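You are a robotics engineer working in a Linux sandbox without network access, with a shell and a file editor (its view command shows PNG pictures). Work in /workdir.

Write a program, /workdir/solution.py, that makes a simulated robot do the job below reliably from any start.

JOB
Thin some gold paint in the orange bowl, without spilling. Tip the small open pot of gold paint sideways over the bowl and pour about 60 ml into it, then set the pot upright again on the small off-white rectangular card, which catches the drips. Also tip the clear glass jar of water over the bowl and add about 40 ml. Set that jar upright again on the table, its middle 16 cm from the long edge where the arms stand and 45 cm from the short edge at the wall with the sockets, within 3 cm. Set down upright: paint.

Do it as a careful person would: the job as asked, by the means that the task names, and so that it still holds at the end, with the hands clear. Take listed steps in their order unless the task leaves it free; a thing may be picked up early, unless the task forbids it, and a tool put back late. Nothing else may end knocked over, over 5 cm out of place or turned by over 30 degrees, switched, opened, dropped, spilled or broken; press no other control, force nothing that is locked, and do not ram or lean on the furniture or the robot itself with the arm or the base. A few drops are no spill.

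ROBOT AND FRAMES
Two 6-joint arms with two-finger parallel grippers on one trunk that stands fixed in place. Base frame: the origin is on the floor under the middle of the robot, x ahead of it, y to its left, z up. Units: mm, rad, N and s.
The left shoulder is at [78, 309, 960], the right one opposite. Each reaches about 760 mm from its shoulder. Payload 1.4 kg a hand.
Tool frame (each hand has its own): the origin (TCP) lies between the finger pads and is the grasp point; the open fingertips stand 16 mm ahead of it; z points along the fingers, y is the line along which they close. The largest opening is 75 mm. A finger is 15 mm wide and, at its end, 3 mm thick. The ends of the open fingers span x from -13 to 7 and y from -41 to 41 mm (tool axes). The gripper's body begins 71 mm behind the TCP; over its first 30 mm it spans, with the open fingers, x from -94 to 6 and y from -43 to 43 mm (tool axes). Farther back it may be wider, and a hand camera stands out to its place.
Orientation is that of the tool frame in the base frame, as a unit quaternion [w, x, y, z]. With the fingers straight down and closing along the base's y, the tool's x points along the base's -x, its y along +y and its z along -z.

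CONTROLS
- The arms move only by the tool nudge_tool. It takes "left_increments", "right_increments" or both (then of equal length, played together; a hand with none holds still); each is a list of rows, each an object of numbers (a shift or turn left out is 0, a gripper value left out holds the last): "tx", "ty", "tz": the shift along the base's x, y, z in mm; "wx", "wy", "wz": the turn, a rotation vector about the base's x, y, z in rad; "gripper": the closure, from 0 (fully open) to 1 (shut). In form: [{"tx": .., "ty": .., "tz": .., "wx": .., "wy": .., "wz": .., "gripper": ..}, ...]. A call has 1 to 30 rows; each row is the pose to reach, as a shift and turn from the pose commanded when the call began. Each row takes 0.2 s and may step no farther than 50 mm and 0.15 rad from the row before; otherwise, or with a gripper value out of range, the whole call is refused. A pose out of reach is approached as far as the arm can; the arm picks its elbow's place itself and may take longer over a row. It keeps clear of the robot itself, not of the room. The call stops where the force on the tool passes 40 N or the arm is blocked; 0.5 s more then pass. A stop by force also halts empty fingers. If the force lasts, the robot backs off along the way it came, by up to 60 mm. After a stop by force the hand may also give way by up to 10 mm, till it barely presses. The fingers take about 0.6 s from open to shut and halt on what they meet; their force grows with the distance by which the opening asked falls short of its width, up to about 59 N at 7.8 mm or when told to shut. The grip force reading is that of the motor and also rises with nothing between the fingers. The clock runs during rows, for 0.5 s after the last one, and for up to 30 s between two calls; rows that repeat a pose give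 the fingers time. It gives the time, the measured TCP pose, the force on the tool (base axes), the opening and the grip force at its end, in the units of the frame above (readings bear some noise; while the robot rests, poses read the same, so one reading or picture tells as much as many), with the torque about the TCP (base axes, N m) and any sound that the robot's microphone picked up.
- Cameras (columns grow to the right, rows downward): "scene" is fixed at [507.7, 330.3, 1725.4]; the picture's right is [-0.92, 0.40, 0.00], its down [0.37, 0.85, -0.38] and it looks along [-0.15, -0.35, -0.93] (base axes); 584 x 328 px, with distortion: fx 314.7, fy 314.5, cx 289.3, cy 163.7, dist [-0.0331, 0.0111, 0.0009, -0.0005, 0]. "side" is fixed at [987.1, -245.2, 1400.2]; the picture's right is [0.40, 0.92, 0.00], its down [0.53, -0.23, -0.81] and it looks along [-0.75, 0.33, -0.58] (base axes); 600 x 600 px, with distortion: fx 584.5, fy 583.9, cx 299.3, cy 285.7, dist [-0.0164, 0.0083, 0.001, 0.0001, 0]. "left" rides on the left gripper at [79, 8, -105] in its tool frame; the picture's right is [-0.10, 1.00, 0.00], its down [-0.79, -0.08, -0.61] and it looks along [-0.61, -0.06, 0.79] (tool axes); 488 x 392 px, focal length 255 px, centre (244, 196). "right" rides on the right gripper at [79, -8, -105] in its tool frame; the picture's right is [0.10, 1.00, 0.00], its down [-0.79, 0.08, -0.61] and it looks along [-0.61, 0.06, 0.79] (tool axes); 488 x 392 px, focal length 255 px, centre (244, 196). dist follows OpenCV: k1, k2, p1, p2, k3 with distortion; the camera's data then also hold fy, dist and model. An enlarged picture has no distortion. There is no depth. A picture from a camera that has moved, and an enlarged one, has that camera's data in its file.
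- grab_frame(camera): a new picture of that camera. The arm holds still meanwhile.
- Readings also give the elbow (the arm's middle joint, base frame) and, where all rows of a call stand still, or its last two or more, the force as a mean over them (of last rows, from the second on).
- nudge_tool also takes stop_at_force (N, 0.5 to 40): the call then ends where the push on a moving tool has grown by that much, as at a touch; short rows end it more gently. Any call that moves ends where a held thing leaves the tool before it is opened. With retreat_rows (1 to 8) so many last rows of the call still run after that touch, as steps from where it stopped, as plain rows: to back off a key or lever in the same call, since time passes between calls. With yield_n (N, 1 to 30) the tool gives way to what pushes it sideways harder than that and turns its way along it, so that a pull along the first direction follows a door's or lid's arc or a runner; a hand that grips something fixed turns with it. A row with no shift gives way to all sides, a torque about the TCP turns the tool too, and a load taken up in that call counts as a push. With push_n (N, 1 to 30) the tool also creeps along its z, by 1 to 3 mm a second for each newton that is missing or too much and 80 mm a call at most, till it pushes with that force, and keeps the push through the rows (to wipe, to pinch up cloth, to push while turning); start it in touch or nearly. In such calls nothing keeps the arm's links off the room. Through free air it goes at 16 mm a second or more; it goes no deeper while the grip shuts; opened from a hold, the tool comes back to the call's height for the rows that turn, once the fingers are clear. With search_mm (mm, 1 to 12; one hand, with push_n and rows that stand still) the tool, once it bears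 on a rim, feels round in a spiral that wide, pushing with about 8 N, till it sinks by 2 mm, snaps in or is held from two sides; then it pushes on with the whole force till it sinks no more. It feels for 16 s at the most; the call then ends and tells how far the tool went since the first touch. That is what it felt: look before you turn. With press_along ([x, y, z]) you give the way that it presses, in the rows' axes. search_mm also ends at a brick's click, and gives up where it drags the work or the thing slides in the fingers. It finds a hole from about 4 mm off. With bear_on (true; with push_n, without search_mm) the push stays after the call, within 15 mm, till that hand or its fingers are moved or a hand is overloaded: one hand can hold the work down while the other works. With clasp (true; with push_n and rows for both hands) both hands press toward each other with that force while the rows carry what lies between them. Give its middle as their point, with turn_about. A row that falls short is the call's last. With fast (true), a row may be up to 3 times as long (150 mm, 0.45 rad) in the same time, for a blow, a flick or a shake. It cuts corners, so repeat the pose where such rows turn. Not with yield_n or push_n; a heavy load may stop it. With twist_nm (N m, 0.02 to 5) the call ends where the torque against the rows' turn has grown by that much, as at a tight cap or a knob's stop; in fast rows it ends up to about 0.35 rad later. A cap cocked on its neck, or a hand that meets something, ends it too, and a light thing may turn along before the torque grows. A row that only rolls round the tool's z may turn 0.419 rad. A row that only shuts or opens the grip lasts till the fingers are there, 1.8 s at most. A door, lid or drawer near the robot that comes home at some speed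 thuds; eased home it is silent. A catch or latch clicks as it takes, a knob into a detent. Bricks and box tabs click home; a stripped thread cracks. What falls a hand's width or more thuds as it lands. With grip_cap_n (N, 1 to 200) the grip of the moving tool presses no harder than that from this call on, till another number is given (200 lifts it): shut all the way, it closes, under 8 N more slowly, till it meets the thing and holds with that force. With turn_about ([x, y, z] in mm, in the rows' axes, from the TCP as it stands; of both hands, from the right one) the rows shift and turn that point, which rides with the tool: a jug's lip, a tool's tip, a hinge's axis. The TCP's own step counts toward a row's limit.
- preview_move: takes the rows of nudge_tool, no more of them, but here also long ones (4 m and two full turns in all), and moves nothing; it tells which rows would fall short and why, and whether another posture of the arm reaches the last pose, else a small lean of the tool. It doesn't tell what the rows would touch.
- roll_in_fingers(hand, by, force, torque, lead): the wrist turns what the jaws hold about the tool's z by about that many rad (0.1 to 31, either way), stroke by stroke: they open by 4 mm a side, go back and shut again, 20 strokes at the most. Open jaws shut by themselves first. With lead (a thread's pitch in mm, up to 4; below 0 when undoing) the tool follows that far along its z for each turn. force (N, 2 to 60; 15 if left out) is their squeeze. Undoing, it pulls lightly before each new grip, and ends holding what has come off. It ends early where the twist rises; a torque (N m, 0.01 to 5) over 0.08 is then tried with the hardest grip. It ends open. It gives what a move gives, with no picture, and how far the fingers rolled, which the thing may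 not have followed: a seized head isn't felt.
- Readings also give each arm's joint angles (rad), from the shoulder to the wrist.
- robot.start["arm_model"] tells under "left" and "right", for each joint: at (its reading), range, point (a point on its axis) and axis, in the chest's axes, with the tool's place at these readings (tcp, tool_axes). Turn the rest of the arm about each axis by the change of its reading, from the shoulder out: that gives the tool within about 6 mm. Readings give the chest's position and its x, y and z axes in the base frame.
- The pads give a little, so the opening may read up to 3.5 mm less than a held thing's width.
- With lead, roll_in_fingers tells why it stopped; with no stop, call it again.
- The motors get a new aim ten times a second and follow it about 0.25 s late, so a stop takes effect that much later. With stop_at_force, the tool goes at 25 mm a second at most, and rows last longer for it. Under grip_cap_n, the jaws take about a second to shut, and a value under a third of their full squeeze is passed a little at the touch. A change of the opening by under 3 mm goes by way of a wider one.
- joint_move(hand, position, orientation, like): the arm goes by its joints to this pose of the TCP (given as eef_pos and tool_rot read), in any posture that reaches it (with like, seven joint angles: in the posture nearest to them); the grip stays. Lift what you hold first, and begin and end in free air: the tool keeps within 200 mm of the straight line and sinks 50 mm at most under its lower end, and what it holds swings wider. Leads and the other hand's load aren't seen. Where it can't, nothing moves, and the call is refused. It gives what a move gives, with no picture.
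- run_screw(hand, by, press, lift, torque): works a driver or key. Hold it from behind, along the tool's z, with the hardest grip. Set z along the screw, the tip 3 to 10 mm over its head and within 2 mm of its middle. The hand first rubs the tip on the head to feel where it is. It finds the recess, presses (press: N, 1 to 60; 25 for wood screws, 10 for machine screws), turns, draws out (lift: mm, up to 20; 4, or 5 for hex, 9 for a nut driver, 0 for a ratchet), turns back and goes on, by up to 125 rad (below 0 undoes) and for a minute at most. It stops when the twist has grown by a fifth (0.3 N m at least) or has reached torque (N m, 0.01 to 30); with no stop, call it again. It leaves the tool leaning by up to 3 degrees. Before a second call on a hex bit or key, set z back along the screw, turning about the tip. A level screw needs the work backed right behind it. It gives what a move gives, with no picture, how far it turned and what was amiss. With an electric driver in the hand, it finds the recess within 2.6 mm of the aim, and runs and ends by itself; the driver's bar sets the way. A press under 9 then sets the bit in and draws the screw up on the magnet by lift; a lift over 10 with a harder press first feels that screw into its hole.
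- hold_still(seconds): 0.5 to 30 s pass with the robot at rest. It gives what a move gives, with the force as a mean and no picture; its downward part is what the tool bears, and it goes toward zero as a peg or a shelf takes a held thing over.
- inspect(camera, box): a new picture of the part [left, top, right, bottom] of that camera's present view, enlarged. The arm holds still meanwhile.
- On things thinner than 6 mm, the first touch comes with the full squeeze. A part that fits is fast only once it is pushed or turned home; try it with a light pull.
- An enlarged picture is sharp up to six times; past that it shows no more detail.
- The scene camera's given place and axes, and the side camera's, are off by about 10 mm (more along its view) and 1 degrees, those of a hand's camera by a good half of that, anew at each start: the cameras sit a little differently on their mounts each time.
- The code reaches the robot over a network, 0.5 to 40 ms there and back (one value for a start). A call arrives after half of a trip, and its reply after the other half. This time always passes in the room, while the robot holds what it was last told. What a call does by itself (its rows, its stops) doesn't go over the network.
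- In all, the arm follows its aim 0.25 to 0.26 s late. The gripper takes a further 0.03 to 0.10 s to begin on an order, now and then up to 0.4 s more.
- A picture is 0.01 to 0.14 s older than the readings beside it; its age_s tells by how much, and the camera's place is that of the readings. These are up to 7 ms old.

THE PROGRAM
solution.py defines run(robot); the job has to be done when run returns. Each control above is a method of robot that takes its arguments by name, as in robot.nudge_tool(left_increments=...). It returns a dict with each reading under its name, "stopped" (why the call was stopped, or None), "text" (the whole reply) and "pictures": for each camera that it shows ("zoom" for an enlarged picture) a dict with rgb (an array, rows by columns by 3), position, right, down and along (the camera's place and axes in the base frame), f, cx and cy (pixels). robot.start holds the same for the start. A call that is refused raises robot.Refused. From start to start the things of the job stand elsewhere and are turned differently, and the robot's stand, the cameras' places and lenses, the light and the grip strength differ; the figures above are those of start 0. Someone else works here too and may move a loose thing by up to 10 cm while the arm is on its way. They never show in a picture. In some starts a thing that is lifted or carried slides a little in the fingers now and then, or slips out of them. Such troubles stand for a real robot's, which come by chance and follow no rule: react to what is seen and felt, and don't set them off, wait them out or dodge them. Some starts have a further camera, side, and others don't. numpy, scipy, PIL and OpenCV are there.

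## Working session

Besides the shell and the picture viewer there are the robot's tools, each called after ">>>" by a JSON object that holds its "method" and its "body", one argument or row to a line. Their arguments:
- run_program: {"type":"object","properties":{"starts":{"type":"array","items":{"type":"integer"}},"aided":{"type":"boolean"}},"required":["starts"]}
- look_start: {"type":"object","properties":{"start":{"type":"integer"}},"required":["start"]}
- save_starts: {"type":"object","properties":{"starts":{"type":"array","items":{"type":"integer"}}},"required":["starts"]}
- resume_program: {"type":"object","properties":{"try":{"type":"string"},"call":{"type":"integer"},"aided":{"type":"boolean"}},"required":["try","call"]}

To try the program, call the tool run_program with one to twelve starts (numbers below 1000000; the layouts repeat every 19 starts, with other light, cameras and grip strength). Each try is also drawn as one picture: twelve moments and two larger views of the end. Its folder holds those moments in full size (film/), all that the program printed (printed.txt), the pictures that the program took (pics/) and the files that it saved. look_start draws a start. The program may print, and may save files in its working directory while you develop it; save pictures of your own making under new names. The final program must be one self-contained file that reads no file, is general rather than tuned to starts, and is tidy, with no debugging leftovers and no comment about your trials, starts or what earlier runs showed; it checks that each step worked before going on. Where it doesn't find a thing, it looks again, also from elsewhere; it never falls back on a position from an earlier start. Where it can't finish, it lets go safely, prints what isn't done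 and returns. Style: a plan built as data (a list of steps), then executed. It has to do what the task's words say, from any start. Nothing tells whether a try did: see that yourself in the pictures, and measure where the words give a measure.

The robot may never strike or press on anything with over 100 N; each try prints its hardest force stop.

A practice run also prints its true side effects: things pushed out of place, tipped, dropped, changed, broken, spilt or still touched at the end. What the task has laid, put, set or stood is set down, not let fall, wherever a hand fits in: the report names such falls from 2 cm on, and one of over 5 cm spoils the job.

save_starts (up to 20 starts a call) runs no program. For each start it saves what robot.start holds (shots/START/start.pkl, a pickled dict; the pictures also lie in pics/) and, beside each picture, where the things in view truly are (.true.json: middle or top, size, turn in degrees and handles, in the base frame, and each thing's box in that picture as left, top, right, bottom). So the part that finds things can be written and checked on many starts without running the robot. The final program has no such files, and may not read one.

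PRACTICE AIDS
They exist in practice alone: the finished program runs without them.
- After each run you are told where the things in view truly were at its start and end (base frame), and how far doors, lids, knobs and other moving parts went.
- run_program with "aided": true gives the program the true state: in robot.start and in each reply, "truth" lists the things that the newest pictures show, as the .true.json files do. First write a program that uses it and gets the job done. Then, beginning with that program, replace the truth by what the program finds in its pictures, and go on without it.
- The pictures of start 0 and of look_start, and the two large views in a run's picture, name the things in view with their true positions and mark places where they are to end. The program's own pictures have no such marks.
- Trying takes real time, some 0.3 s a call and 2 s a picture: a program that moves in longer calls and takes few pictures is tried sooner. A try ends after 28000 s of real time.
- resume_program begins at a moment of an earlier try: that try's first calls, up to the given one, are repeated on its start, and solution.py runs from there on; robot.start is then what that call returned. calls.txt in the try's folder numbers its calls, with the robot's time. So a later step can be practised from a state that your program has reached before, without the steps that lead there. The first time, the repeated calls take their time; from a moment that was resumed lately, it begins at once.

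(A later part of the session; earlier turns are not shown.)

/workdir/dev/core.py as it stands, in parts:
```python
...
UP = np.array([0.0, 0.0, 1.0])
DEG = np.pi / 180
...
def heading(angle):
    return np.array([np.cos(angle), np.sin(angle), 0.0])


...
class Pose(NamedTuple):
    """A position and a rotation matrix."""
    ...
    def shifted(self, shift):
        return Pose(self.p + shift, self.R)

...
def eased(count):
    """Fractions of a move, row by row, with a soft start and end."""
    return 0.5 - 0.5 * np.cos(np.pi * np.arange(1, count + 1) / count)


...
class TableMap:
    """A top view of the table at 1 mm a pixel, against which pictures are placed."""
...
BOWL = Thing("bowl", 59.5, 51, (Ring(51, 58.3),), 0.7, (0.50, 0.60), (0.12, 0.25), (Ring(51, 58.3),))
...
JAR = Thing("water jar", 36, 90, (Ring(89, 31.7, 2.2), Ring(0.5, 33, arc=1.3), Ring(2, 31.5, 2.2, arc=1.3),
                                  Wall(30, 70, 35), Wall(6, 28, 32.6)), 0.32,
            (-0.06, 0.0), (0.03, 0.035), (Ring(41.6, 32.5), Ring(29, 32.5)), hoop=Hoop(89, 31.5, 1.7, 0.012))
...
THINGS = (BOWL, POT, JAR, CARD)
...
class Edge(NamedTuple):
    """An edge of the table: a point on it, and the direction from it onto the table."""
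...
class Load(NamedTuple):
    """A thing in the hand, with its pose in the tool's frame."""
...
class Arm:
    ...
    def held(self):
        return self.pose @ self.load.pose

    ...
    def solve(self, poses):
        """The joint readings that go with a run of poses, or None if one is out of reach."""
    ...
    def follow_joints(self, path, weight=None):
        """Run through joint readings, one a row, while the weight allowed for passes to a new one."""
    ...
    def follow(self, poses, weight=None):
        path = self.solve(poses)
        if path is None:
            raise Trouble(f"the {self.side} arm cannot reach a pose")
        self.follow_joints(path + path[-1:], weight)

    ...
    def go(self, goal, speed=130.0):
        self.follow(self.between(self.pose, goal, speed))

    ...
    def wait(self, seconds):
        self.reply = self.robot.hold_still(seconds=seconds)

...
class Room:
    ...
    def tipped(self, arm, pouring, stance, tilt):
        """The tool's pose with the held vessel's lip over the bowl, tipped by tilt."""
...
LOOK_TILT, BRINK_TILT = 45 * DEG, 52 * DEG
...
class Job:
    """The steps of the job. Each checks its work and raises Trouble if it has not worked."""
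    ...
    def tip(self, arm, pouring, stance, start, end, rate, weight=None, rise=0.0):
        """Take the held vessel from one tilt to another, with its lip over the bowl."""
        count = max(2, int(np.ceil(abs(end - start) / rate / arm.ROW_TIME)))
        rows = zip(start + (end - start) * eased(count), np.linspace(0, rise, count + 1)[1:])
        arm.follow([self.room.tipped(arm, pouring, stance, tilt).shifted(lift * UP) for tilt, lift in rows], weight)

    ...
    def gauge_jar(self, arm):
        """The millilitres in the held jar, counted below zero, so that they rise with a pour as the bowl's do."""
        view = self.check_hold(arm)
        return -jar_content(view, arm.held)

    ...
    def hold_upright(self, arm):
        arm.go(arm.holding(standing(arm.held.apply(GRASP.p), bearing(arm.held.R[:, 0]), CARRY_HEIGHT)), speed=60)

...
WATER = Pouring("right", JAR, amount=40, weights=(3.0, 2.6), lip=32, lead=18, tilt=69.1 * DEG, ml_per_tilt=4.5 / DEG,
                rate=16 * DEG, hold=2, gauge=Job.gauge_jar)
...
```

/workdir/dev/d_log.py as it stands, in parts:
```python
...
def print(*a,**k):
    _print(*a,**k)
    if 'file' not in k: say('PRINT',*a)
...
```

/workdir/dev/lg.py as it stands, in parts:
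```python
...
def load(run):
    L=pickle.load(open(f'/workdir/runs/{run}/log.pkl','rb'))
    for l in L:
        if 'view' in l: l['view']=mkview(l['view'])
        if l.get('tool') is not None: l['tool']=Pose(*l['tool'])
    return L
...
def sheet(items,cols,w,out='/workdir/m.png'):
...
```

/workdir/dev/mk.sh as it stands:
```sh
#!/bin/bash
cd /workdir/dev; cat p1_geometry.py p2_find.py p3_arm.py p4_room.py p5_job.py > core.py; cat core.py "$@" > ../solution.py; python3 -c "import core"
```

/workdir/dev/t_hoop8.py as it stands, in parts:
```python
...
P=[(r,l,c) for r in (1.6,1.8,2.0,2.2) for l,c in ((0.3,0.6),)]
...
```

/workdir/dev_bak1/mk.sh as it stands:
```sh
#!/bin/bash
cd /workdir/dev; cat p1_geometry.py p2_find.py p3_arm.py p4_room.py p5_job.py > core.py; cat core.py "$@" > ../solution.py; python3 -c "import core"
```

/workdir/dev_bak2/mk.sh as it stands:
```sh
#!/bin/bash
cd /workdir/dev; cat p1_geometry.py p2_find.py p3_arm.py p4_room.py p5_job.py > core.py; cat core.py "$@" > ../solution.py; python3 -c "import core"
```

>>> {"method": "run_program", "body": {
  "starts": [158,157,44,156]
}}

```text
start 158: the program ran to its end; ended at 209 s after 92 calls; force stops 0; side effects: rinse jar tipped; rinse jar is still touched; picture: runs/025_start158/film.png
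truly, at the start (base frame, mm): poster paint jar middle [517.0, 79.0, 793.0], turned 90.0 degrees; bead bowl middle [487.0, -78.0, 775.0], turned 52.0 degrees; cardboard gift tag middle [467.0, 225.0, 751.0], turned -46.0 degrees; rinsing jar middle [358.0, -275.0, 795.0], turned 144.0 degrees; craft table front top [395.0, 70.0, 750.0], turned -90.0 degrees; lid middle [330.0, 220.0, 757.0], turned -90.0 degrees; glue gun stand middle [643.0, -143.0, 766.0], turned to -0.0 degrees (shut 0.0, open 135.0); loaded glue stick middle [703.0, -237.0, 868.0], turned 124.0 degrees; plain cardboard petal middle [604.0, 575.0, 751.0], turned -76.0 degrees; glue gun middle [681.0, -204.0, 778.0], turned 124.0 degrees
truly, at the end (base frame, mm): poster paint jar middle [467.0, 225.0, 795.0], turned 117.0 degrees; bead bowl middle [487.0, -78.0, 775.0], turned 52.0 degrees; cardboard gift tag middle [467.0, 225.0, 751.0], turned -46.0 degrees; rinsing jar middle [452.0, -59.0, 880.0], turned 102.0 degrees; craft table front top [395.0, 70.0, 750.0], turned -90.0 degrees; glue gun stand middle [643.0, -143.0, 766.0], turned to -0.0 degrees (shut 0.0, open 135.0); glue gun switch middle [675.0, -228.0, 839.0], slid to -0.0 (shut 0.0, open 9.0); glue gun middle [681.0, -204.0, 778.0], turned 124.0 degrees; glue gun trigger middle [689.0, -217.0, 794.0], turned to -0.0 degrees (shut 0.0, open 16.0); loaded glue stick middle [703.0, -237.0, 868.0], turned 124.0 degrees; lid middle [330.0, 220.0, 757.0], turned -90.0 degrees; narrow mirror petal middle [777.0, -38.0, 757.0], turned -90.0 degrees; scalloped mirror petal middle [784.0, 15.0, 761.0], turned -90.0 degrees; cardboard disc middle [795.0, 26.0, 753.0], turned -90.0 degrees; crushed mirror petal middle [774.0, 94.0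, 769.0], turned -90.0 degrees; narrow mirror petal middle [756.0, 140.0, 757.0], turned -90.0 degrees
truly, parts that move: glue gun stand turns from 0 (shut) to 135 (open) degrees: -0 at the start, -0 to -0 on the way, -0 at the end; socket switch turns from 0 (shut) to 16 (open) degrees: 0 at the start, 0 to 0 on the way, 0 at the end; glue gun switch slides from 0 (shut) to 9 (open) mm: -0 at the start, -0 to -0 on the way, -0 at the end; glue gun trigger turns from 0 (shut) to 16 (open) degrees: -0 at the start, -0 to -0 on the way, -0 at the end
The level shows about 55 ml poured from the paint pot.
stance [ 14.49178155 -45.        ] ['eye', 'known', 'pattern'] ['eye', 'known', 'pattern']

start 157: the program ran to its end; ended at 210 s after 91 calls; force stops 0; side effects: rinse jar tipped; rinse jar is still touched; picture: runs/025_start157/film.png
truly, at the start (base frame, mm): poster paint jar middle [450.0, 100.0, 793.0], turned -90.0 degrees; bead bowl middle [433.0, -28.0, 775.0], turned -59.0 degrees; cardboard gift tag middle [438.0, 299.0, 751.0], turned 66.0 degrees; rinsing jar middle [357.0, -315.0, 795.0], turned 80.0 degrees; craft table front top [395.0, 70.0, 750.0], turned -90.0 degrees; lid middle [330.0, 220.0, 757.0], turned -90.0 degrees; glue gun stand middle [643.0, -143.0, 766.0], turned to -0.0 degrees (shut 0.0, open 135.0); glue gun middle [681.0, -204.0, 778.0], turned 124.0 degrees
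truly, at the end (base frame, mm): poster paint jar middle [438.0, 299.0, 795.0], turned -40.0 degrees; bead bowl middle [433.0, -28.0, 775.0], turned -59.0 degrees; cardboard gift tag middle [438.0, 299.0, 751.0], turned 66.0 degrees; rinsing jar middle [399.0, -15.0, 878.0], turned 145.0 degrees; craft table front top [395.0, 70.0, 750.0], turned -90.0 degrees; lid middle [330.0, 220.0, 757.0], turned -90.0 degrees; glue gun stand middle [643.0, -143.0, 766.0], turned to -0.0 degrees (shut 0.0, open 135.0); glue gun middle [681.0, -204.0, 778.0], turned 124.0 degrees; narrow mirror petal middle [777.0, -38.0, 757.0], turned -90.0 degrees; narrow mirror petal middle [756.0, 140.0, 757.0], turned -90.0 degrees; crushed mirror petal middle [774.0, 94.0, 769.0], turned -90.0 degrees; scalloped mirror petal middle [784.0, 15.0, 761.0], turned -90.0 degrees; cardboard disc middle [795.0, 26.0, 753.0], turned -90.0 degrees; scalloped mirror petal middle [758.0, 166.0, 766.0], turned -90.0 degrees; gridded backing paper middle [804.0, 54.0, 752.0]; marble adhesive film middle [804.0, 54.0, 751.0]
truly, parts that move: glue gun stand turns from 0 (shut) to 135 (open) degrees: -0 at the start, -0 to -0 on the way, -0 at the end; socket switch turns from 0 (shut) to 16 (open) degrees: 0 at the start, 0 to 0 on the way, 0 at the end; glue gun trigger turns from 0 (shut) to 16 (open) degrees: -0 at the start, -0 to -0 on the way, -0 at the end; glue gun switch slides from 0 (shut) to 9 (open) mm: -0 at the start, -0 to -0 on the way, -0 at the end
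The level shows about 57 ml poured from the paint pot.
stance [ 23.18696262 -45.        ] ['eye', 'known', 'pattern'] ['eye', 'known', 'pattern']

start 44: the program ran to its end; ended at 211 s after 92 calls; force stops 0; side effects: rinse jar tipped; rinse jar is still touched; picture: runs/025_start44/film.png
truly, at the start (base frame, mm): poster paint jar middle [517.0, 79.0, 793.0], turned 90.0 degrees; bead bowl middle [487.0, -78.0, 775.0], turned 52.0 degrees; cardboard gift tag middle [467.0, 225.0, 751.0], turned -46.0 degrees; rinsing jar middle [358.0, -275.0, 795.0], turned 144.0 degrees; craft table front top [395.0, 70.0, 750.0], turned -90.0 degrees; lid middle [330.0, 220.0, 757.0], turned -90.0 degrees; plain cardboard petal middle [604.0, 575.0, 751.0], turned -76.0 degrees; glue gun stand middle [643.0, -143.0, 766.0], turned to -0.0 degrees (shut 0.0, open 135.0)
truly, at the end (base frame, mm): poster paint jar middle [467.0, 225.0, 795.0], turned 114.0 degrees; bead bowl middle [487.0, -78.0, 775.0], turned 52.0 degrees; cardboard gift tag middle [467.0, 225.0, 751.0], turned -46.0 degrees; rinsing jar middle [451.0, -58.0, 879.0], turned 98.0 degrees; craft table front top [395.0, 70.0, 750.0], turned -90.0 degrees; glue gun stand middle [643.0, -143.0, 766.0], turned to -0.0 degrees (shut 0.0, open 135.0); glue gun switch middle [675.0, -228.0, 839.0], slid to -0.0 (shut 0.0, open 9.0); glue gun middle [681.0, -204.0, 778.0], turned 124.0 degrees; glue gun trigger middle [689.0, -217.0, 794.0], turned to -0.0 degrees (shut 0.0, open 16.0); loaded glue stick middle [703.0, -237.0, 868.0], turned 124.0 degrees; lid middle [330.0, 220.0, 757.0], turned -90.0 degrees; narrow mirror petal middle [777.0, -38.0, 757.0], turned -90.0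 degrees; scalloped mirror petal middle [784.0, 15.0, 761.0], turned -90.0 degrees; cardboard disc middle [795.0, 26.0, 753.0], turned -90.0 degrees; crushed mirror petal middle [774.0, 94.0, 769.0], turned -90.0 degrees; narrow mirror petal middle [756.0, 140.0, 757.0], turned -90.0 degrees
truly, parts that move: glue gun stand turns from 0 (shut) to 135 (open) degrees: -0 at the start, -0 to -0 on the way, -0 at the end; socket switch turns from 0 (shut) to 16 (open) degrees: 0 at the start, 0 to 0 on the way, 0 at the end; glue gun switch slides from 0 (shut) to 9 (open) mm: -0 at the start, -0 to -0 on the way, -0 at the end; glue gun trigger turns from 0 (shut) to 16 (open) degrees: -0 at the start, -0 to -0 on the way, -0 at the end
The level shows about 60 ml poured from the paint pot.
stance [ 16.18023335 -45.        ] ['eye', 'known', 'pattern'] ['eye', 'known', 'pattern']

start 156: the program ran to its end; ended at 209 s after 92 calls; force stops 0; side effects: rinse jar tipped; rinse jar is still touched; picture: runs/025_start156/film.png
truly, at the start (base frame, mm): poster paint jar middle [394.0, 49.0, 793.0], turned 51.0 degrees; bead bowl middle [472.0, -87.0, 775.0], turned 14.0 degrees; cardboard gift tag middle [505.0, 191.0, 751.0], turned 114.0 degrees; rinsing jar middle [367.0, -307.0, 795.0], turned -168.0 degrees; craft table front top [445.0, 20.0, 750.0], turned -90.0 degrees; lid middle [380.0, 170.0, 757.0], turned -90.0 degrees
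truly, at the end (base frame, mm): poster paint jar middle [505.0, 189.0, 795.0], turned 88.0 degrees; bead bowl middle [472.0, -87.0, 775.0], turned 14.0 degrees; cardboard gift tag middle [505.0, 191.0, 751.0], turned 114.0 degrees; rinsing jar middle [440.0, -70.0, 878.0], turned -112.0 degrees; craft table front top [445.0, 20.0, 750.0], turned -90.0 degrees; lid middle [380.0, 170.0, 757.0], turned -90.0 degrees; glue gun stand middle [693.0, -193.0, 766.0], turned to -0.0 degrees (shut 0.0, open 135.0); glue gun middle [731.0, -254.0, 778.0], turned 124.0 degrees; narrow mirror petal middle [827.0, -88.0, 757.0], turned -90.0 degrees; narrow mirror petal middle [806.0, 90.0, 757.0], turned -90.0 degrees; crushed mirror petal middle [824.0, 44.0, 769.0], turned -90.0 degrees; scalloped mirror petal middle [834.0, -35.0, 761.0], turned -90.0 degrees; cardboard disc middle [845.0, -24.0, 753.0], turned -90.0 degrees; scalloped mirror petal middle [808.0, 116.0, 766.0], turned -90.0 degrees; gridded backing paper middle [854.0, 4.0, 752.0]; marble adhesive film middle [854.0, 4.0, 751.0]
truly, parts that move: socket switch turns from 0 (shut) to 16 (open) degrees: 0 at the start, 0 to 0 on the way, 0 at the end; glue gun trigger turns from 0 (shut) to 16 (open) degrees: -0 at the start, -0 to -0 on the way, -0 at the end; glue gun stand turns from 0 (shut) to 135 (open) degrees: -0 at the start, -0 to -0 on the way, -0 at the end; glue gun switch slides from 0 (shut) to 9 (open) mm: -0 at the start, -0 to -0 on the way, -0 at the end
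The level shows about 62 ml poured from the paint pot.
stance [ 15.43742792 -45.        ] ['eye', 'known', 'pattern'] ['eye', 'known', 'pattern']
```

```bash
cd /workdir/dev; for s in 158 157 44 156; do tail -1 ../runs/025_start$s/calls.txt; ls -la ../runs/025_start$s/state.pkl; done
cat > x_res.py <<'E'

import pickle, types
def restore(robot,start):
    st=pickle.load(open(f'/workdir/runs/025_start{start}/state.pkl','rb'))
    fake=types.SimpleNamespace(start=st['start'])
    job=Job(fake); job.robot=robot
    vars(job.calibration).update(st['cal'])
    job.table=TableMap.__new__(TableMap); vars(job.table).update(st['table'])
    job.room.places={t:Pose(*st['places'][t.name]) for t in THINGS if t.name in st['places']}
    job.room.front,job.room.wall=Edge(*st['front']),Edge(*st['wall'])
    arm=job.arms['right']; arm.robot=robot; arm.reply=robot.start; arm.aim=Pose(*st['aim']); arm.target=st['target']; arm.trim=st['trim']; arm.weight=st['weight']
    arm.load=Load(JAR,Pose(*st['load'])); arm.placed_views=9; arm.knows_fingertips=True
    return job,arm,st
def run(robot):
    job,arm,st=restore(robot,V['start']); stance=st['stance']; P=WATER._replace(lead=V.get('lead',18))
    arm.wait(0.5); before=robot.grab_frame(camera='right')
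    if V.get('table'):
        job.room.places[BOWL]=job.room.places[BOWL].shifted(np.array([-60,-130,0.]))
        arm.go(job.room.tipped(arm,P,stance,LOOK_TILT),speed=50)
    job.tip(arm,P,stance,LOOK_TILT,BRINK_TILT,8*DEG)
    e=np.clip(BRINK_TILT-arm.held.tilt,-3*DEG,3*DEG); T=V['T']*DEG+e
    n=V.get('n',6); up=list(BRINK_TILT+(T-BRINK_TILT)*eased(n))+[T]*V.get('dwell',0)
    back=list(np.linspace(T,LOOK_TILT,V.get('nb',4)+1)[1:])
    rows=[job.room.tipped(arm,P,stance,t) for t in up]
    toward=heading(sum(stance))
    rb=[job.room.tipped(arm,P,stance,t).shifted((V.get('rise',25)*UP+V.get('fwd',0)*toward)*(i+1)/len(back)) for i,t in enumerate(back)]
    if V.get('split'):
        p1=arm.solve(rows); p2=arm.solve(rb); arm.follow_joints(p1,P.weights[1]); got=arm.held.tilt; t0=arm.reply['time_s']
        if V.get('peek'): robot.grab_frame(camera='side')
        arm.follow_joints(p2+p2[-1:]); print('got %.1f'%(got/DEG),'back took',arm.reply['time_s']-t0)
    else:
        t0=arm.reply['time_s']; arm.follow(rows+rb,P.weights[1]); print('took',arm.reply['time_s']-t0)
    arm.wait(2); job.hold_upright(arm); arm.wait(3)
    print(V,'e %.1f'%(e/DEG),'gauge %.1f'%(job.gauge_jar(arm)-st['level']))
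    if not V.get('table'):
        arm.go(job.room.tipped(arm,P,stance,LOOK_TILT),speed=60); robot.grab_frame(camera='right')
E
cat > res.sh <<'E'
#!/bin/bash
cd /workdir/dev; echo "V=dict($1)" > x_v.py; ./mk.sh x_v.py x_res.py
E
chmod +x res.sh; ./res.sh "start=158,T=76,n=7,dwell=1,nb=5"
```

```text
92 209.0 s inspect
-rw-r--r-- 1 agent agent 8121726 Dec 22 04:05 ../runs/025_start158/state.pkl
91 209.6 s inspect
-rw-r--r-- 1 agent agent 8121727 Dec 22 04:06 ../runs/025_start157/state.pkl
92 211.3 s inspect
-rw-r--r-- 1 agent agent 8121730 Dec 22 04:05 ../runs/025_start44/state.pkl
92 209.5 s inspect
-rw-r--r-- 1 agent agent 8121724 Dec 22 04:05 ../runs/025_start156/state.pkl
```

>>> {"method": "resume_program", "body": {
  "try": "025_start158",
  "call": 92
}}

```text
start 158: the program ran to its end; ended at 230 s after 11 calls; force stops 0; side effects: rinse jar tipped; rinse jar is still touched; picture: runs/026_start158/film.png
truly, at the start (base frame, mm): poster paint jar middle [517.0, 79.0, 793.0], turned 90.0 degrees; bead bowl middle [487.0, -78.0, 775.0], turned 52.0 degrees; cardboard gift tag middle [467.0, 225.0, 751.0], turned -46.0 degrees; rinsing jar middle [358.0, -275.0, 795.0], turned 144.0 degrees; craft table front top [395.0, 70.0, 750.0], turned -90.0 degrees; lid middle [330.0, 220.0, 757.0], turned -90.0 degrees; glue gun stand middle [643.0, -143.0, 766.0], turned to -0.0 degrees (shut 0.0, open 135.0); loaded glue stick middle [703.0, -237.0, 868.0], turned 124.0 degrees; plain cardboard petal middle [604.0, 575.0, 751.0], turned -76.0 degrees; glue gun middle [681.0, -204.0, 778.0], turned 124.0 degrees
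truly, at the end (base frame, mm): poster paint jar middle [468.0, 224.0, 795.0], turned 119.0 degrees; bead bowl middle [487.0, -78.0, 775.0], turned 52.0 degrees; cardboard gift tag middle [467.0, 225.0, 751.0], turned -46.0 degrees; rinsing jar middle [453.0, -59.0, 882.0], turned 101.0 degrees; craft table front top [395.0, 70.0, 750.0], turned -90.0 degrees; glue gun stand middle [643.0, -143.0, 766.0], turned to -0.0 degrees (shut 0.0, open 135.0); glue gun switch middle [675.0, -228.0, 839.0], slid to -0.0 (shut 0.0, open 9.0); glue gun middle [681.0, -204.0, 778.0], turned 124.0 degrees; glue gun trigger middle [689.0, -217.0, 794.0], turned to -0.0 degrees (shut 0.0, open 16.0); loaded glue stick middle [703.0, -237.0, 868.0], turned 124.0 degrees; lid middle [330.0, 220.0, 757.0], turned -90.0 degrees; narrow mirror petal middle [777.0, -38.0, 757.0], turned -90.0 degrees; scalloped mirror petal middle [784.0, 15.0, 761.0], turned -90.0 degrees; cardboard disc middle [795.0, 26.0, 753.0], turned -90.0 degrees; crushed mirror petal middle [774.0, 94.0, 769.0], turned -90.0 degrees; narrow mirror petal middle [756.0, 140.0, 757.0], turned -90.0 degrees
truly, parts that move: glue gun stand turns from 0 (shut) to 135 (open) degrees: -0 at the start, -0 to -0 on the way, -0 at the end; glue gun trigger turns from 0 (shut) to 16 (open) degrees: -0 at the start, -0 to -0 on the way, -0 at the end; glue gun switch slides from 0 (shut) to 9 (open) mm: -0 at the start, -0 to -0 on the way, -0 at the end
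took 3.4000000000000057
{'start': 158, 'T': 76, 'n': 7, 'dwell': 1, 'nb': 5} e 0.6 gauge 47.3
```

```bash
cd /workdir/dev; cat > t_res.py <<'E'
import glob,cv2,sys
from lg import sheet
it=[]
for a in sys.argv[1:]:
    d=glob.glob(f'../runs/{a}_*')[0]
    F=sorted(glob.glob(d+'/pics/*right.png'))
    it+=[(a+' '+f[-13:-10],cv2.imread(f)[:300,:400,::-1].copy()) for f in (F[0],F[-1])]
sheet(it,4,440)
E
python3 t_res.py 026; ls ../runs/026*/pics
```

```text
115_zoom.json
115_zoom.png
117_right.json
117_right.png
124_right.json
124_right.png
125_zoom.json
125_zoom.png
128_right.json
128_right.png
```

View /workdir/m.png

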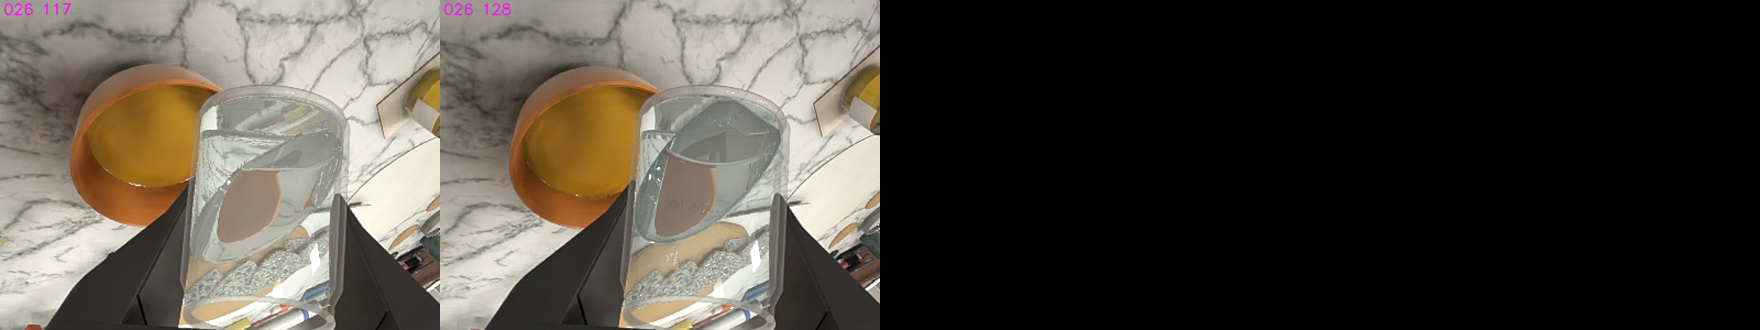

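```bash
cd /workdir/dev; ./res.sh "start=158,T=72.5,n=6,dwell=0,nb=4,split=1,peek=1"
```

```text
(no output)
```

>>> {"method": "resume_program", "body": {
  "try": "025_start158",
  "call": 92
}}

```text
start 158: the program ran to its end; ended at 229 s after 13 calls; force stops 0; side effects: rinse jar tipped; rinse jar is still touched; picture: runs/027_start158/film.png
truly, at the start (base frame, mm): poster paint jar middle [517.0, 79.0, 793.0], turned 90.0 degrees; bead bowl middle [487.0, -78.0, 775.0], turned 52.0 degrees; cardboard gift tag middle [467.0, 225.0, 751.0], turned -46.0 degrees; rinsing jar middle [358.0, -275.0, 795.0], turned 144.0 degrees; craft table front top [395.0, 70.0, 750.0], turned -90.0 degrees; lid middle [330.0, 220.0, 757.0], turned -90.0 degrees; glue gun stand middle [643.0, -143.0, 766.0], turned to -0.0 degrees (shut 0.0, open 135.0); loaded glue stick middle [703.0, -237.0, 868.0], turned 124.0 degrees; plain cardboard petal middle [604.0, 575.0, 751.0], turned -76.0 degrees; glue gun middle [681.0, -204.0, 778.0], turned 124.0 degrees
truly, at the end (base frame, mm): poster paint jar middle [468.0, 224.0, 795.0], turned 119.0 degrees; bead bowl middle [487.0, -78.0, 775.0], turned 52.0 degrees; cardboard gift tag middle [467.0, 225.0, 751.0], turned -46.0 degrees; rinsing jar middle [453.0, -59.0, 880.0], turned 101.0 degrees; craft table front top [395.0, 70.0, 750.0], turned -90.0 degrees; glue gun stand middle [643.0, -143.0, 766.0], turned to -0.0 degrees (shut 0.0, open 135.0); glue gun switch middle [675.0, -228.0, 839.0], slid to -0.0 (shut 0.0, open 9.0); glue gun middle [681.0, -204.0, 778.0], turned 124.0 degrees; glue gun trigger middle [689.0, -217.0, 794.0], turned to -0.0 degrees (shut 0.0, open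 16.0); loaded glue stick middle [703.0, -237.0, 868.0], turned 124.0 degrees; lid middle [330.0, 220.0, 757.0], turned -90.0 degrees; narrow mirror petal middle [777.0, -38.0, 757.0], turned -90.0 degrees; scalloped mirror petal middle [784.0, 15.0, 761.0], turned -90.0 degrees; cardboard disc middle [795.0, 26.0, 753.0], turned -90.0 degrees; crushed mirror petal middle [774.0, 94.0, 769.0], turned -90.0 degrees; narrow mirror petal middle [756.0, 140.0, 757.0], turned -90.0 degrees
truly, parts that move: glue gun stand turns from 0 (shut) to 135 (open) degrees: -0 at the start, -0 to -0 on the way, -0 at the end; glue gun switch slides from 0 (shut) to 9 (open) mm: -0 at the start, -0 to -0 on the way, -0 at the end; glue gun trigger turns from 0 (shut) to 16 (open) degrees: -0 at the start, -0 to -0 on the way, -0 at the end
got 72.3 back took 1.5999999999999943
{'start': 158, 'T': 72.5, 'n': 6, 'dwell': 0, 'nb': 4, 'split': 1, 'peek': 1} e 0.6 gauge 34.8
```

```bash
cd /workdir/dev; ./res.sh "start=157,T=72.5,n=6,dwell=0,nb=4,split=1"
```

```text
(no output)
```

>>> {"method": "resume_program", "body": {
  "try": "025_start157",
  "call": 91
}}

```text
start 157: the program ran to its end; ended at 229 s after 12 calls; force stops 0; side effects: rinse jar tipped; rinse jar is still touched; picture: runs/028_start157/film.png
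truly, at the start (base frame, mm): poster paint jar middle [450.0, 100.0, 793.0], turned -90.0 degrees; bead bowl middle [433.0, -28.0, 775.0], turned -59.0 degrees; cardboard gift tag middle [438.0, 299.0, 751.0], turned 66.0 degrees; rinsing jar middle [357.0, -315.0, 795.0], turned 80.0 degrees; craft table front top [395.0, 70.0, 750.0], turned -90.0 degrees; lid middle [330.0, 220.0, 757.0], turned -90.0 degrees; glue gun stand middle [643.0, -143.0, 766.0], turned to -0.0 degrees (shut 0.0, open 135.0); glue gun middle [681.0, -204.0, 778.0], turned 124.0 degrees
truly, at the end (base frame, mm): poster paint jar middle [438.0, 299.0, 795.0], turned -40.0 degrees; bead bowl middle [433.0, -28.0, 775.0], turned -59.0 degrees; cardboard gift tag middle [438.0, 299.0, 751.0], turned 66.0 degrees; rinsing jar middle [398.0, -15.0, 880.0], turned 144.0 degrees; craft table front top [395.0, 70.0, 750.0], turned -90.0 degrees; lid middle [330.0, 220.0, 757.0], turned -90.0 degrees; glue gun stand middle [643.0, -143.0, 766.0], turned to -0.0 degrees (shut 0.0, open 135.0); glue gun middle [681.0, -204.0, 778.0], turned 124.0 degrees; narrow mirror petal middle [777.0, -38.0, 757.0], turned -90.0 degrees; narrow mirror petal middle [756.0, 140.0, 757.0], turned -90.0 degrees; crushed mirror petal middle [774.0, 94.0, 769.0], turned -90.0 degrees; scalloped mirror petal middle [784.0, 15.0, 761.0], turned -90.0 degrees; cardboard disc middle [795.0, 26.0, 753.0], turned -90.0 degrees; scalloped mirror petal middle [758.0, 166.0, 766.0], turned -90.0 degrees; gridded backing paper middle [804.0, 54.0, 752.0]; marble adhesive film middle [804.0, 54.0, 751.0]
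truly, parts that move: glue gun stand turns from 0 (shut) to 135 (open) degrees: -0 at the start, -0 to -0 on the way, -0 at the end; glue gun trigger turns from 0 (shut) to 16 (open) degrees: -0 at the start, -0 to -0 on the way, -0 at the end
got 72.2 back took 1.5
{'start': 157, 'T': 72.5, 'n': 6, 'dwell': 0, 'nb': 4, 'split': 1} e 0.4 gauge 34.0
```

```bash
cd /workdir/dev; ./res.sh "start=44,T=72.5,n=6,dwell=0,nb=4,split=1"
```

```text
(no output)
```

>>> {"method": "resume_program", "body": {
  "try": "025_start44",
  "call": 92
}}

```text
start 44: the program ran to its end; ended at 231 s after 12 calls; force stops 0; side effects: rinse jar tipped; rinse jar is still touched; picture: runs/029_start44/film.png
truly, at the start (base frame, mm): poster paint jar middle [517.0, 79.0, 793.0], turned 90.0 degrees; bead bowl middle [487.0, -78.0, 775.0], turned 52.0 degrees; cardboard gift tag middle [467.0, 225.0, 751.0], turned -46.0 degrees; rinsing jar middle [358.0, -275.0, 795.0], turned 144.0 degrees; craft table front top [395.0, 70.0, 750.0], turned -90.0 degrees; lid middle [330.0, 220.0, 757.0], turned -90.0 degrees; plain cardboard petal middle [604.0, 575.0, 751.0], turned -76.0 degrees; glue gun stand middle [643.0, -143.0, 766.0], turned to -0.0 degrees (shut 0.0, open 135.0)
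truly, at the end (base frame, mm): poster paint jar middle [466.0, 225.0, 795.0], turned 114.0 degrees; bead bowl middle [487.0, -78.0, 775.0], turned 52.0 degrees; cardboard gift tag middle [467.0, 225.0, 751.0], turned -46.0 degrees; rinsing jar middle [453.0, -61.0, 880.0], turned 97.0 degrees; craft table front top [395.0, 70.0, 750.0], turned -90.0 degrees; glue gun stand middle [643.0, -143.0, 766.0], turned to -0.0 degrees (shut 0.0, open 135.0); glue gun switch middle [675.0, -228.0, 839.0], slid to -0.0 (shut 0.0, open 9.0); glue gun middle [681.0, -204.0, 778.0], turned 124.0 degrees; glue gun trigger middle [689.0, -217.0, 794.0], turned to -0.0 degrees (shut 0.0, open 16.0); lid middle [330.0, 220.0, 757.0], turned -90.0 degrees; narrow mirror petal middle [777.0, -38.0, 757.0], turned -90.0 degrees; scalloped mirror petal middle [784.0, 15.0, 761.0], turned -90.0 degrees; cardboard disc middle [795.0, 26.0, 753.0], turned -90.0 degrees; crushed mirror petal middle [774.0, 94.0, 769.0], turned -90.0 degrees; narrow mirror petal middle [756.0, 140.0, 757.0], turned -90.0 degrees; gridded backing paper middle [804.0, 54.0, 752.0]
truly, parts that move: glue gun stand turns from 0 (shut) to 135 (open) degrees: -0 at the start, -0 to -0 on the way, -0 at the end; glue gun trigger turns from 0 (shut) to 16 (open) degrees: -0 at the start, -0 to -0 on the way, -0 at the end; glue gun switch slides from 0 (shut) to 9 (open) mm: -0 at the start, -0 to -0 on the way, -0 at the end
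got 72.4 back took 1.5
{'start': 44, 'T': 72.5, 'n': 6, 'dwell': 0, 'nb': 4, 'split': 1} e 0.7 gauge 42.3
```

```bash
cd /workdir/dev; ./res.sh "start=156,T=72.5,n=6,dwell=0,nb=4,split=1"
```

```text
(no output)
```

>>> {"method": "resume_program", "body": {
  "try": "025_start156",
  "call": 92
}}

```text
start 156: the program ran to its end; ended at 229 s after 12 calls; force stops 0; side effects: rinse jar tipped; rinse jar is still touched; picture: runs/030_start156/film.png
truly, at the start (base frame, mm): poster paint jar middle [394.0, 49.0, 793.0], turned 51.0 degrees; bead bowl middle [472.0, -87.0, 775.0], turned 14.0 degrees; cardboard gift tag middle [505.0, 191.0, 751.0], turned 114.0 degrees; rinsing jar middle [367.0, -307.0, 795.0], turned -168.0 degrees; craft table front top [445.0, 20.0, 750.0], turned -90.0 degrees; lid middle [380.0, 170.0, 757.0], turned -90.0 degrees
truly, at the end (base frame, mm): poster paint jar middle [507.0, 190.0, 795.0], turned 89.0 degrees; bead bowl middle [472.0, -87.0, 775.0], turned 14.0 degrees; cardboard gift tag middle [505.0, 191.0, 751.0], turned 114.0 degrees; rinsing jar middle [434.0, -69.0, 881.0], turned -112.0 degrees; craft table front top [445.0, 20.0, 750.0], turned -90.0 degrees; lid middle [380.0, 170.0, 757.0], turned -90.0 degrees; glue gun stand middle [693.0, -193.0, 766.0], turned to -0.0 degrees (shut 0.0, open 135.0); glue gun middle [731.0, -254.0, 778.0], turned 124.0 degrees; narrow mirror petal middle [827.0, -88.0, 757.0], turned -90.0 degrees; crushed mirror petal middle [824.0, 44.0, 769.0], turned -90.0 degrees; scalloped mirror petal middle [834.0, -35.0, 761.0], turned -90.0 degrees; cardboard disc middle [845.0, -24.0, 753.0], turned -90.0 degrees; scalloped mirror petal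 middle [808.0, 116.0, 766.0], turned -90.0 degrees; gridded backing paper middle [854.0, 4.0, 752.0]; marble adhesive film middle [854.0, 4.0, 751.0]
truly, parts that move: socket switch turns from 0 (shut) to 16 (open) degrees: 0 at the start, 0 to 0 on the way, 0 at the end; glue gun trigger turns from 0 (shut) to 16 (open) degrees: -0 at the start, -0 to -0 on the way, -0 at the end; glue gun stand turns from 0 (shut) to 135 (open) degrees: -0 at the start, -0 to -0 on the way, -0 at the end
got 72.2 back took 1.5
{'start': 156, 'T': 72.5, 'n': 6, 'dwell': 0, 'nb': 4, 'split': 1} e 1.0 gauge 45.6
```

```bash
cd /workdir/dev; python3 t_res.py 027 028 029 030; ls ../runs/027*/pics
```

```text
116_zoom.json
116_zoom.png
118_right.json
118_right.png
121_side.json
121_side.png
127_right.json
127_right.png
128_zoom.json
128_zoom.png
130_right.json
130_right.png
```

View /workdir/m.png

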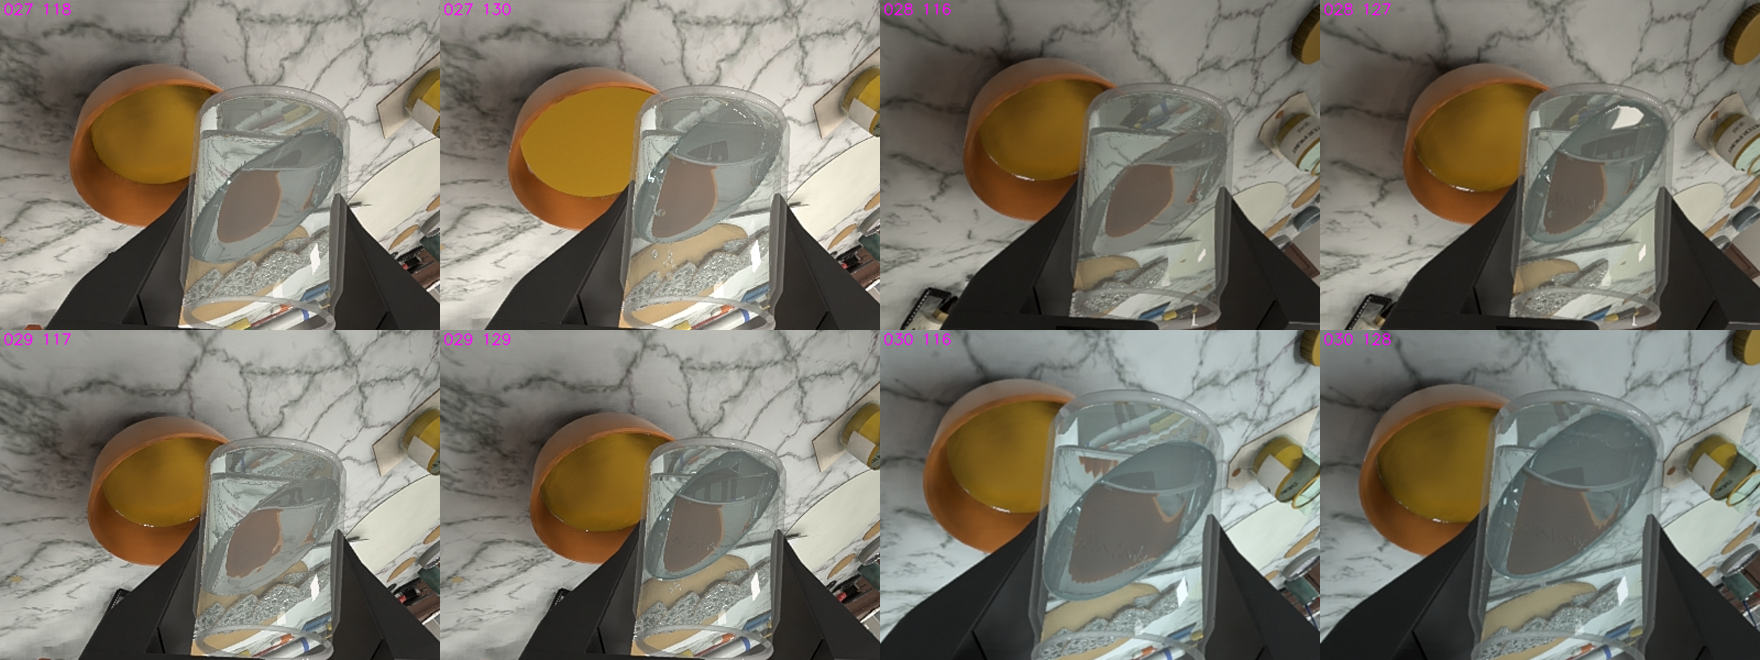

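```bash
cd /workdir/dev; sed -i "s/print(V,'e %.1f'%(e\/DEG),'gauge %.1f'%(job.gauge_jar(arm)-st\['level'\]))/g=job.gauge_jar(arm); print('e %.1f'%(e\/DEG),'before %.1f after %.1f gauge %.1f'%(-st['level'],-g,g-st['level']))/" x_res.py; ./res.sh "start=156,T=72.5,n=6,dwell=0,nb=4,split=1,table=1"
```

```text
(no output)
```

>>> {"method": "resume_program", "body": {
  "try": "025_start156",
  "call": 92
}}

```text
start 156: the program ran to its end; ended at 230 s after 11 calls; force stops 0; side effects: spilled 34 ml or g; rinse jar is still touched; something was spilt; picture: runs/031_start156/film.png
truly, at the start (base frame, mm): poster paint jar middle [394.0, 49.0, 793.0], turned 51.0 degrees; bead bowl middle [472.0, -87.0, 775.0], turned 14.0 degrees; cardboard gift tag middle [505.0, 191.0, 751.0], turned 114.0 degrees; rinsing jar middle [367.0, -307.0, 795.0], turned -168.0 degrees; craft table front top [445.0, 20.0, 750.0], turned -90.0 degrees; lid middle [380.0, 170.0, 757.0], turned -90.0 degrees
truly, at the end (base frame, mm): poster paint jar middle [507.0, 190.0, 795.0], turned 89.0 degrees; bead bowl middle [472.0, -87.0, 775.0], turned 14.0 degrees; cardboard gift tag middle [505.0, 191.0, 751.0], turned 114.0 degrees; rinsing jar middle [372.0, -203.0, 870.0], turned -102.0 degrees; craft table front top [445.0, 20.0, 750.0], turned -90.0 degrees; glue gun stand middle [693.0, -193.0, 766.0], turned to -0.0 degrees (shut 0.0, open 135.0); glue gun switch middle [725.0, -278.0, 839.0], slid to -0.0 (shut 0.0, open 9.0); glue gun middle [731.0, -254.0, 778.0], turned 124.0 degrees; glue gun trigger middle [739.0, -267.0, 794.0], turned to -0.0 degrees (shut 0.0, open 16.0); lid middle [380.0, 170.0, 757.0], turned -90.0 degrees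; loaded glue stick middle [753.0, -287.0, 868.0], turned 124.0 degrees
truly, parts that move: glue gun stand turns from 0 (shut) to 135 (open) degrees: -0 at the start, -0 to -0 on the way, -0 at the end; glue gun switch slides from 0 (shut) to 9 (open) mm: -0 at the start, -0 to -0 on the way, -0 at the end; glue gun trigger turns from 0 (shut) to 16 (open) degrees: -0 at the start, -0 to -0 on the way, -0 at the end
got 72.0 back took 1.799999999999983
e 0.8 before 139.4 after 93.7 gauge 45.6
```

```bash
cd /workdir/dev; ./res.sh "start=157,T=72.5,n=6,dwell=0,nb=4,split=1,table=1"
```

```text
(no output)
```

>>> {"method": "resume_program", "body": {
  "try": "025_start157",
  "call": 91
}}

```text
start 157: the program ran to its end; ended at 230 s after 11 calls; force stops 0; side effects: spilled 35 ml or g; rinse jar is still touched; something was spilt; picture: runs/032_start157/film.png
truly, at the start (base frame, mm): poster paint jar middle [450.0, 100.0, 793.0], turned -90.0 degrees; bead bowl middle [433.0, -28.0, 775.0], turned -59.0 degrees; cardboard gift tag middle [438.0, 299.0, 751.0], turned 66.0 degrees; rinsing jar middle [357.0, -315.0, 795.0], turned 80.0 degrees; craft table front top [395.0, 70.0, 750.0], turned -90.0 degrees; lid middle [330.0, 220.0, 757.0], turned -90.0 degrees; glue gun stand middle [643.0, -143.0, 766.0], turned to -0.0 degrees (shut 0.0, open 135.0); glue gun middle [681.0, -204.0, 778.0], turned 124.0 degrees
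truly, at the end (base frame, mm): poster paint jar middle [438.0, 299.0, 795.0], turned -40.0 degrees; bead bowl middle [433.0, -28.0, 775.0], turned -59.0 degrees; cardboard gift tag middle [438.0, 299.0, 751.0], turned 66.0 degrees; rinsing jar middle [336.0, -144.0, 870.0], turned 158.0 degrees; craft table front top [395.0, 70.0, 750.0], turned -90.0 degrees; glue gun stand middle [643.0, -143.0, 766.0], turned to -0.0 degrees (shut 0.0, open 135.0); glue gun switch middle [675.0, -228.0, 839.0], slid to -0.0 (shut 0.0, open 9.0); glue gun middle [681.0, -204.0, 778.0], turned 124.0 degrees; glue gun trigger middle [689.0, -217.0, 794.0], turned to -0.0 degrees (shut 0.0, open 16.0); loaded glue stick middle [703.0, -237.0, 868.0], turned 124.0 degrees; lid middle [330.0, 220.0, 757.0], turned -90.0 degrees
truly, parts that move: glue gun stand turns from 0 (shut) to 135 (open) degrees: -0 at the start, -0 to -0 on the way, -0 at the end; glue gun switch slides from 0 (shut) to 9 (open) mm: -0 at the start, -0 to -0 on the way, -0 at the end; glue gun trigger turns from 0 (shut) to 16 (open) degrees: -0 at the start, -0 to -0 on the way, -0 at the end
got 72.0 back took 1.700000000000017
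e 0.5 before 134.4 after 101.2 gauge 33.2
```

```bash
cd /workdir/dev; ./res.sh "start=158,T=72.5,n=6,dwell=0,nb=4,split=1,table=1"
```

```text
(no output)
```

>>> {"method": "resume_program", "body": {
  "try": "025_start158",
  "call": 92
}}

```text
start 158: the program ran to its end; ended at 230 s after 11 calls; force stops 0; side effects: spilled 41 ml or g; rinse jar is still touched; something was spilt; picture: runs/033_start158/film.png
truly, at the start (base frame, mm): poster paint jar middle [517.0, 79.0, 793.0], turned 90.0 degrees; bead bowl middle [487.0, -78.0, 775.0], turned 52.0 degrees; cardboard gift tag middle [467.0, 225.0, 751.0], turned -46.0 degrees; rinsing jar middle [358.0, -275.0, 795.0], turned 144.0 degrees; craft table front top [395.0, 70.0, 750.0], turned -90.0 degrees; lid middle [330.0, 220.0, 757.0], turned -90.0 degrees; glue gun stand middle [643.0, -143.0, 766.0], turned to -0.0 degrees (shut 0.0, open 135.0); loaded glue stick middle [703.0, -237.0, 868.0], turned 124.0 degrees; plain cardboard petal middle [604.0, 575.0, 751.0], turned -76.0 degrees; glue gun middle [681.0, -204.0, 778.0], turned 124.0 degrees
truly, at the end (base frame, mm): poster paint jar middle [468.0, 224.0, 795.0], turned 119.0 degrees; bead bowl middle [487.0, -78.0, 775.0], turned 52.0 degrees; cardboard gift tag middle [467.0, 225.0, 751.0], turned -46.0 degrees; rinsing jar middle [398.0, -191.0, 872.0], turned 121.0 degrees; craft table front top [395.0, 70.0, 750.0], turned -90.0 degrees; glue gun stand middle [643.0, -143.0, 766.0], turned to -0.0 degrees (shut 0.0, open 135.0); glue gun switch middle [675.0, -228.0, 839.0], slid to -0.0 (shut 0.0, open 9.0); glue gun middle [681.0, -204.0, 778.0], turned 124.0 degrees; glue gun trigger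 middle [689.0, -217.0, 794.0], turned to -0.0 degrees (shut 0.0, open 16.0); loaded glue stick middle [703.0, -237.0, 868.0], turned 124.0 degrees; lid middle [330.0, 220.0, 757.0], turned -90.0 degrees; narrow mirror petal middle [777.0, -38.0, 757.0], turned -90.0 degrees
truly, parts that move: glue gun stand turns from 0 (shut) to 135 (open) degrees: -0 at the start, -0 to -0 on the way, -0 at the end; glue gun switch slides from 0 (shut) to 9 (open) mm: -0 at the start, -0 to -0 on the way, -0 at the end; glue gun trigger turns from 0 (shut) to 16 (open) degrees: -0 at the start, -0 to -0 on the way, -0 at the end
got 72.1 back took 1.799999999999983
e 0.4 before 137.7 after 95.4 gauge 42.3
```

```bash
cd /workdir/dev; ./res.sh "start=44,T=72.5,n=6,dwell=0,nb=4,split=1,table=1"
```

```text
(no output)
```

>>> {"method": "resume_program", "body": {
  "try": "025_start44",
  "call": 92
}}

```text
start 44: the program ran to its end; ended at 232 s after 11 calls; force stops 0; side effects: spilled 39 ml or g; rinse jar is still touched; something was spilt; picture: runs/034_start44/film.png
truly, at the start (base frame, mm): poster paint jar middle [517.0, 79.0, 793.0], turned 90.0 degrees; bead bowl middle [487.0, -78.0, 775.0], turned 52.0 degrees; cardboard gift tag middle [467.0, 225.0, 751.0], turned -46.0 degrees; rinsing jar middle [358.0, -275.0, 795.0], turned 144.0 degrees; craft table front top [395.0, 70.0, 750.0], turned -90.0 degrees; lid middle [330.0, 220.0, 757.0], turned -90.0 degrees; plain cardboard petal middle [604.0, 575.0, 751.0], turned -76.0 degrees; glue gun stand middle [643.0, -143.0, 766.0], turned to -0.0 degrees (shut 0.0, open 135.0)
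truly, at the end (base frame, mm): poster paint jar middle [466.0, 225.0, 795.0], turned 114.0 degrees; bead bowl middle [487.0, -78.0, 775.0], turned 52.0 degrees; cardboard gift tag middle [467.0, 225.0, 751.0], turned -46.0 degrees; rinsing jar middle [395.0, -192.0, 870.0], turned 116.0 degrees; craft table front top [395.0, 70.0, 750.0], turned -90.0 degrees; glue gun stand middle [643.0, -143.0, 766.0], turned to -0.0 degrees (shut 0.0, open 135.0); glue gun switch middle [675.0, -228.0, 839.0], slid to -0.0 (shut 0.0, open 9.0); glue gun middle [681.0, -204.0, 778.0], turned 124.0 degrees; glue gun trigger middle [689.0, -217.0, 794.0], turned to -0.0 degrees (shut 0.0, open 16.0); loaded glue stick middle [703.0, -237.0, 868.0], turned 124.0 degrees; lid middle [330.0, 220.0, 757.0], turned -90.0 degrees; narrow mirror petal middle [777.0, -38.0, 757.0], turned -90.0 degrees
truly, parts that move: glue gun stand turns from 0 (shut) to 135 (open) degrees: -0 at the start, -0 to -0 on the way, -0 at the end; glue gun switch slides from 0 (shut) to 9 (open) mm: -0 at the start, -0 to -0 on the way, -0 at the end; glue gun trigger turns from 0 (shut) to 16 (open) degrees: -0 at the start, -0 to -0 on the way, -0 at the end
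got 72.2 back took 1.8000000000000114
e 0.6 before 136.9 after 96.2 gauge 40.6
```

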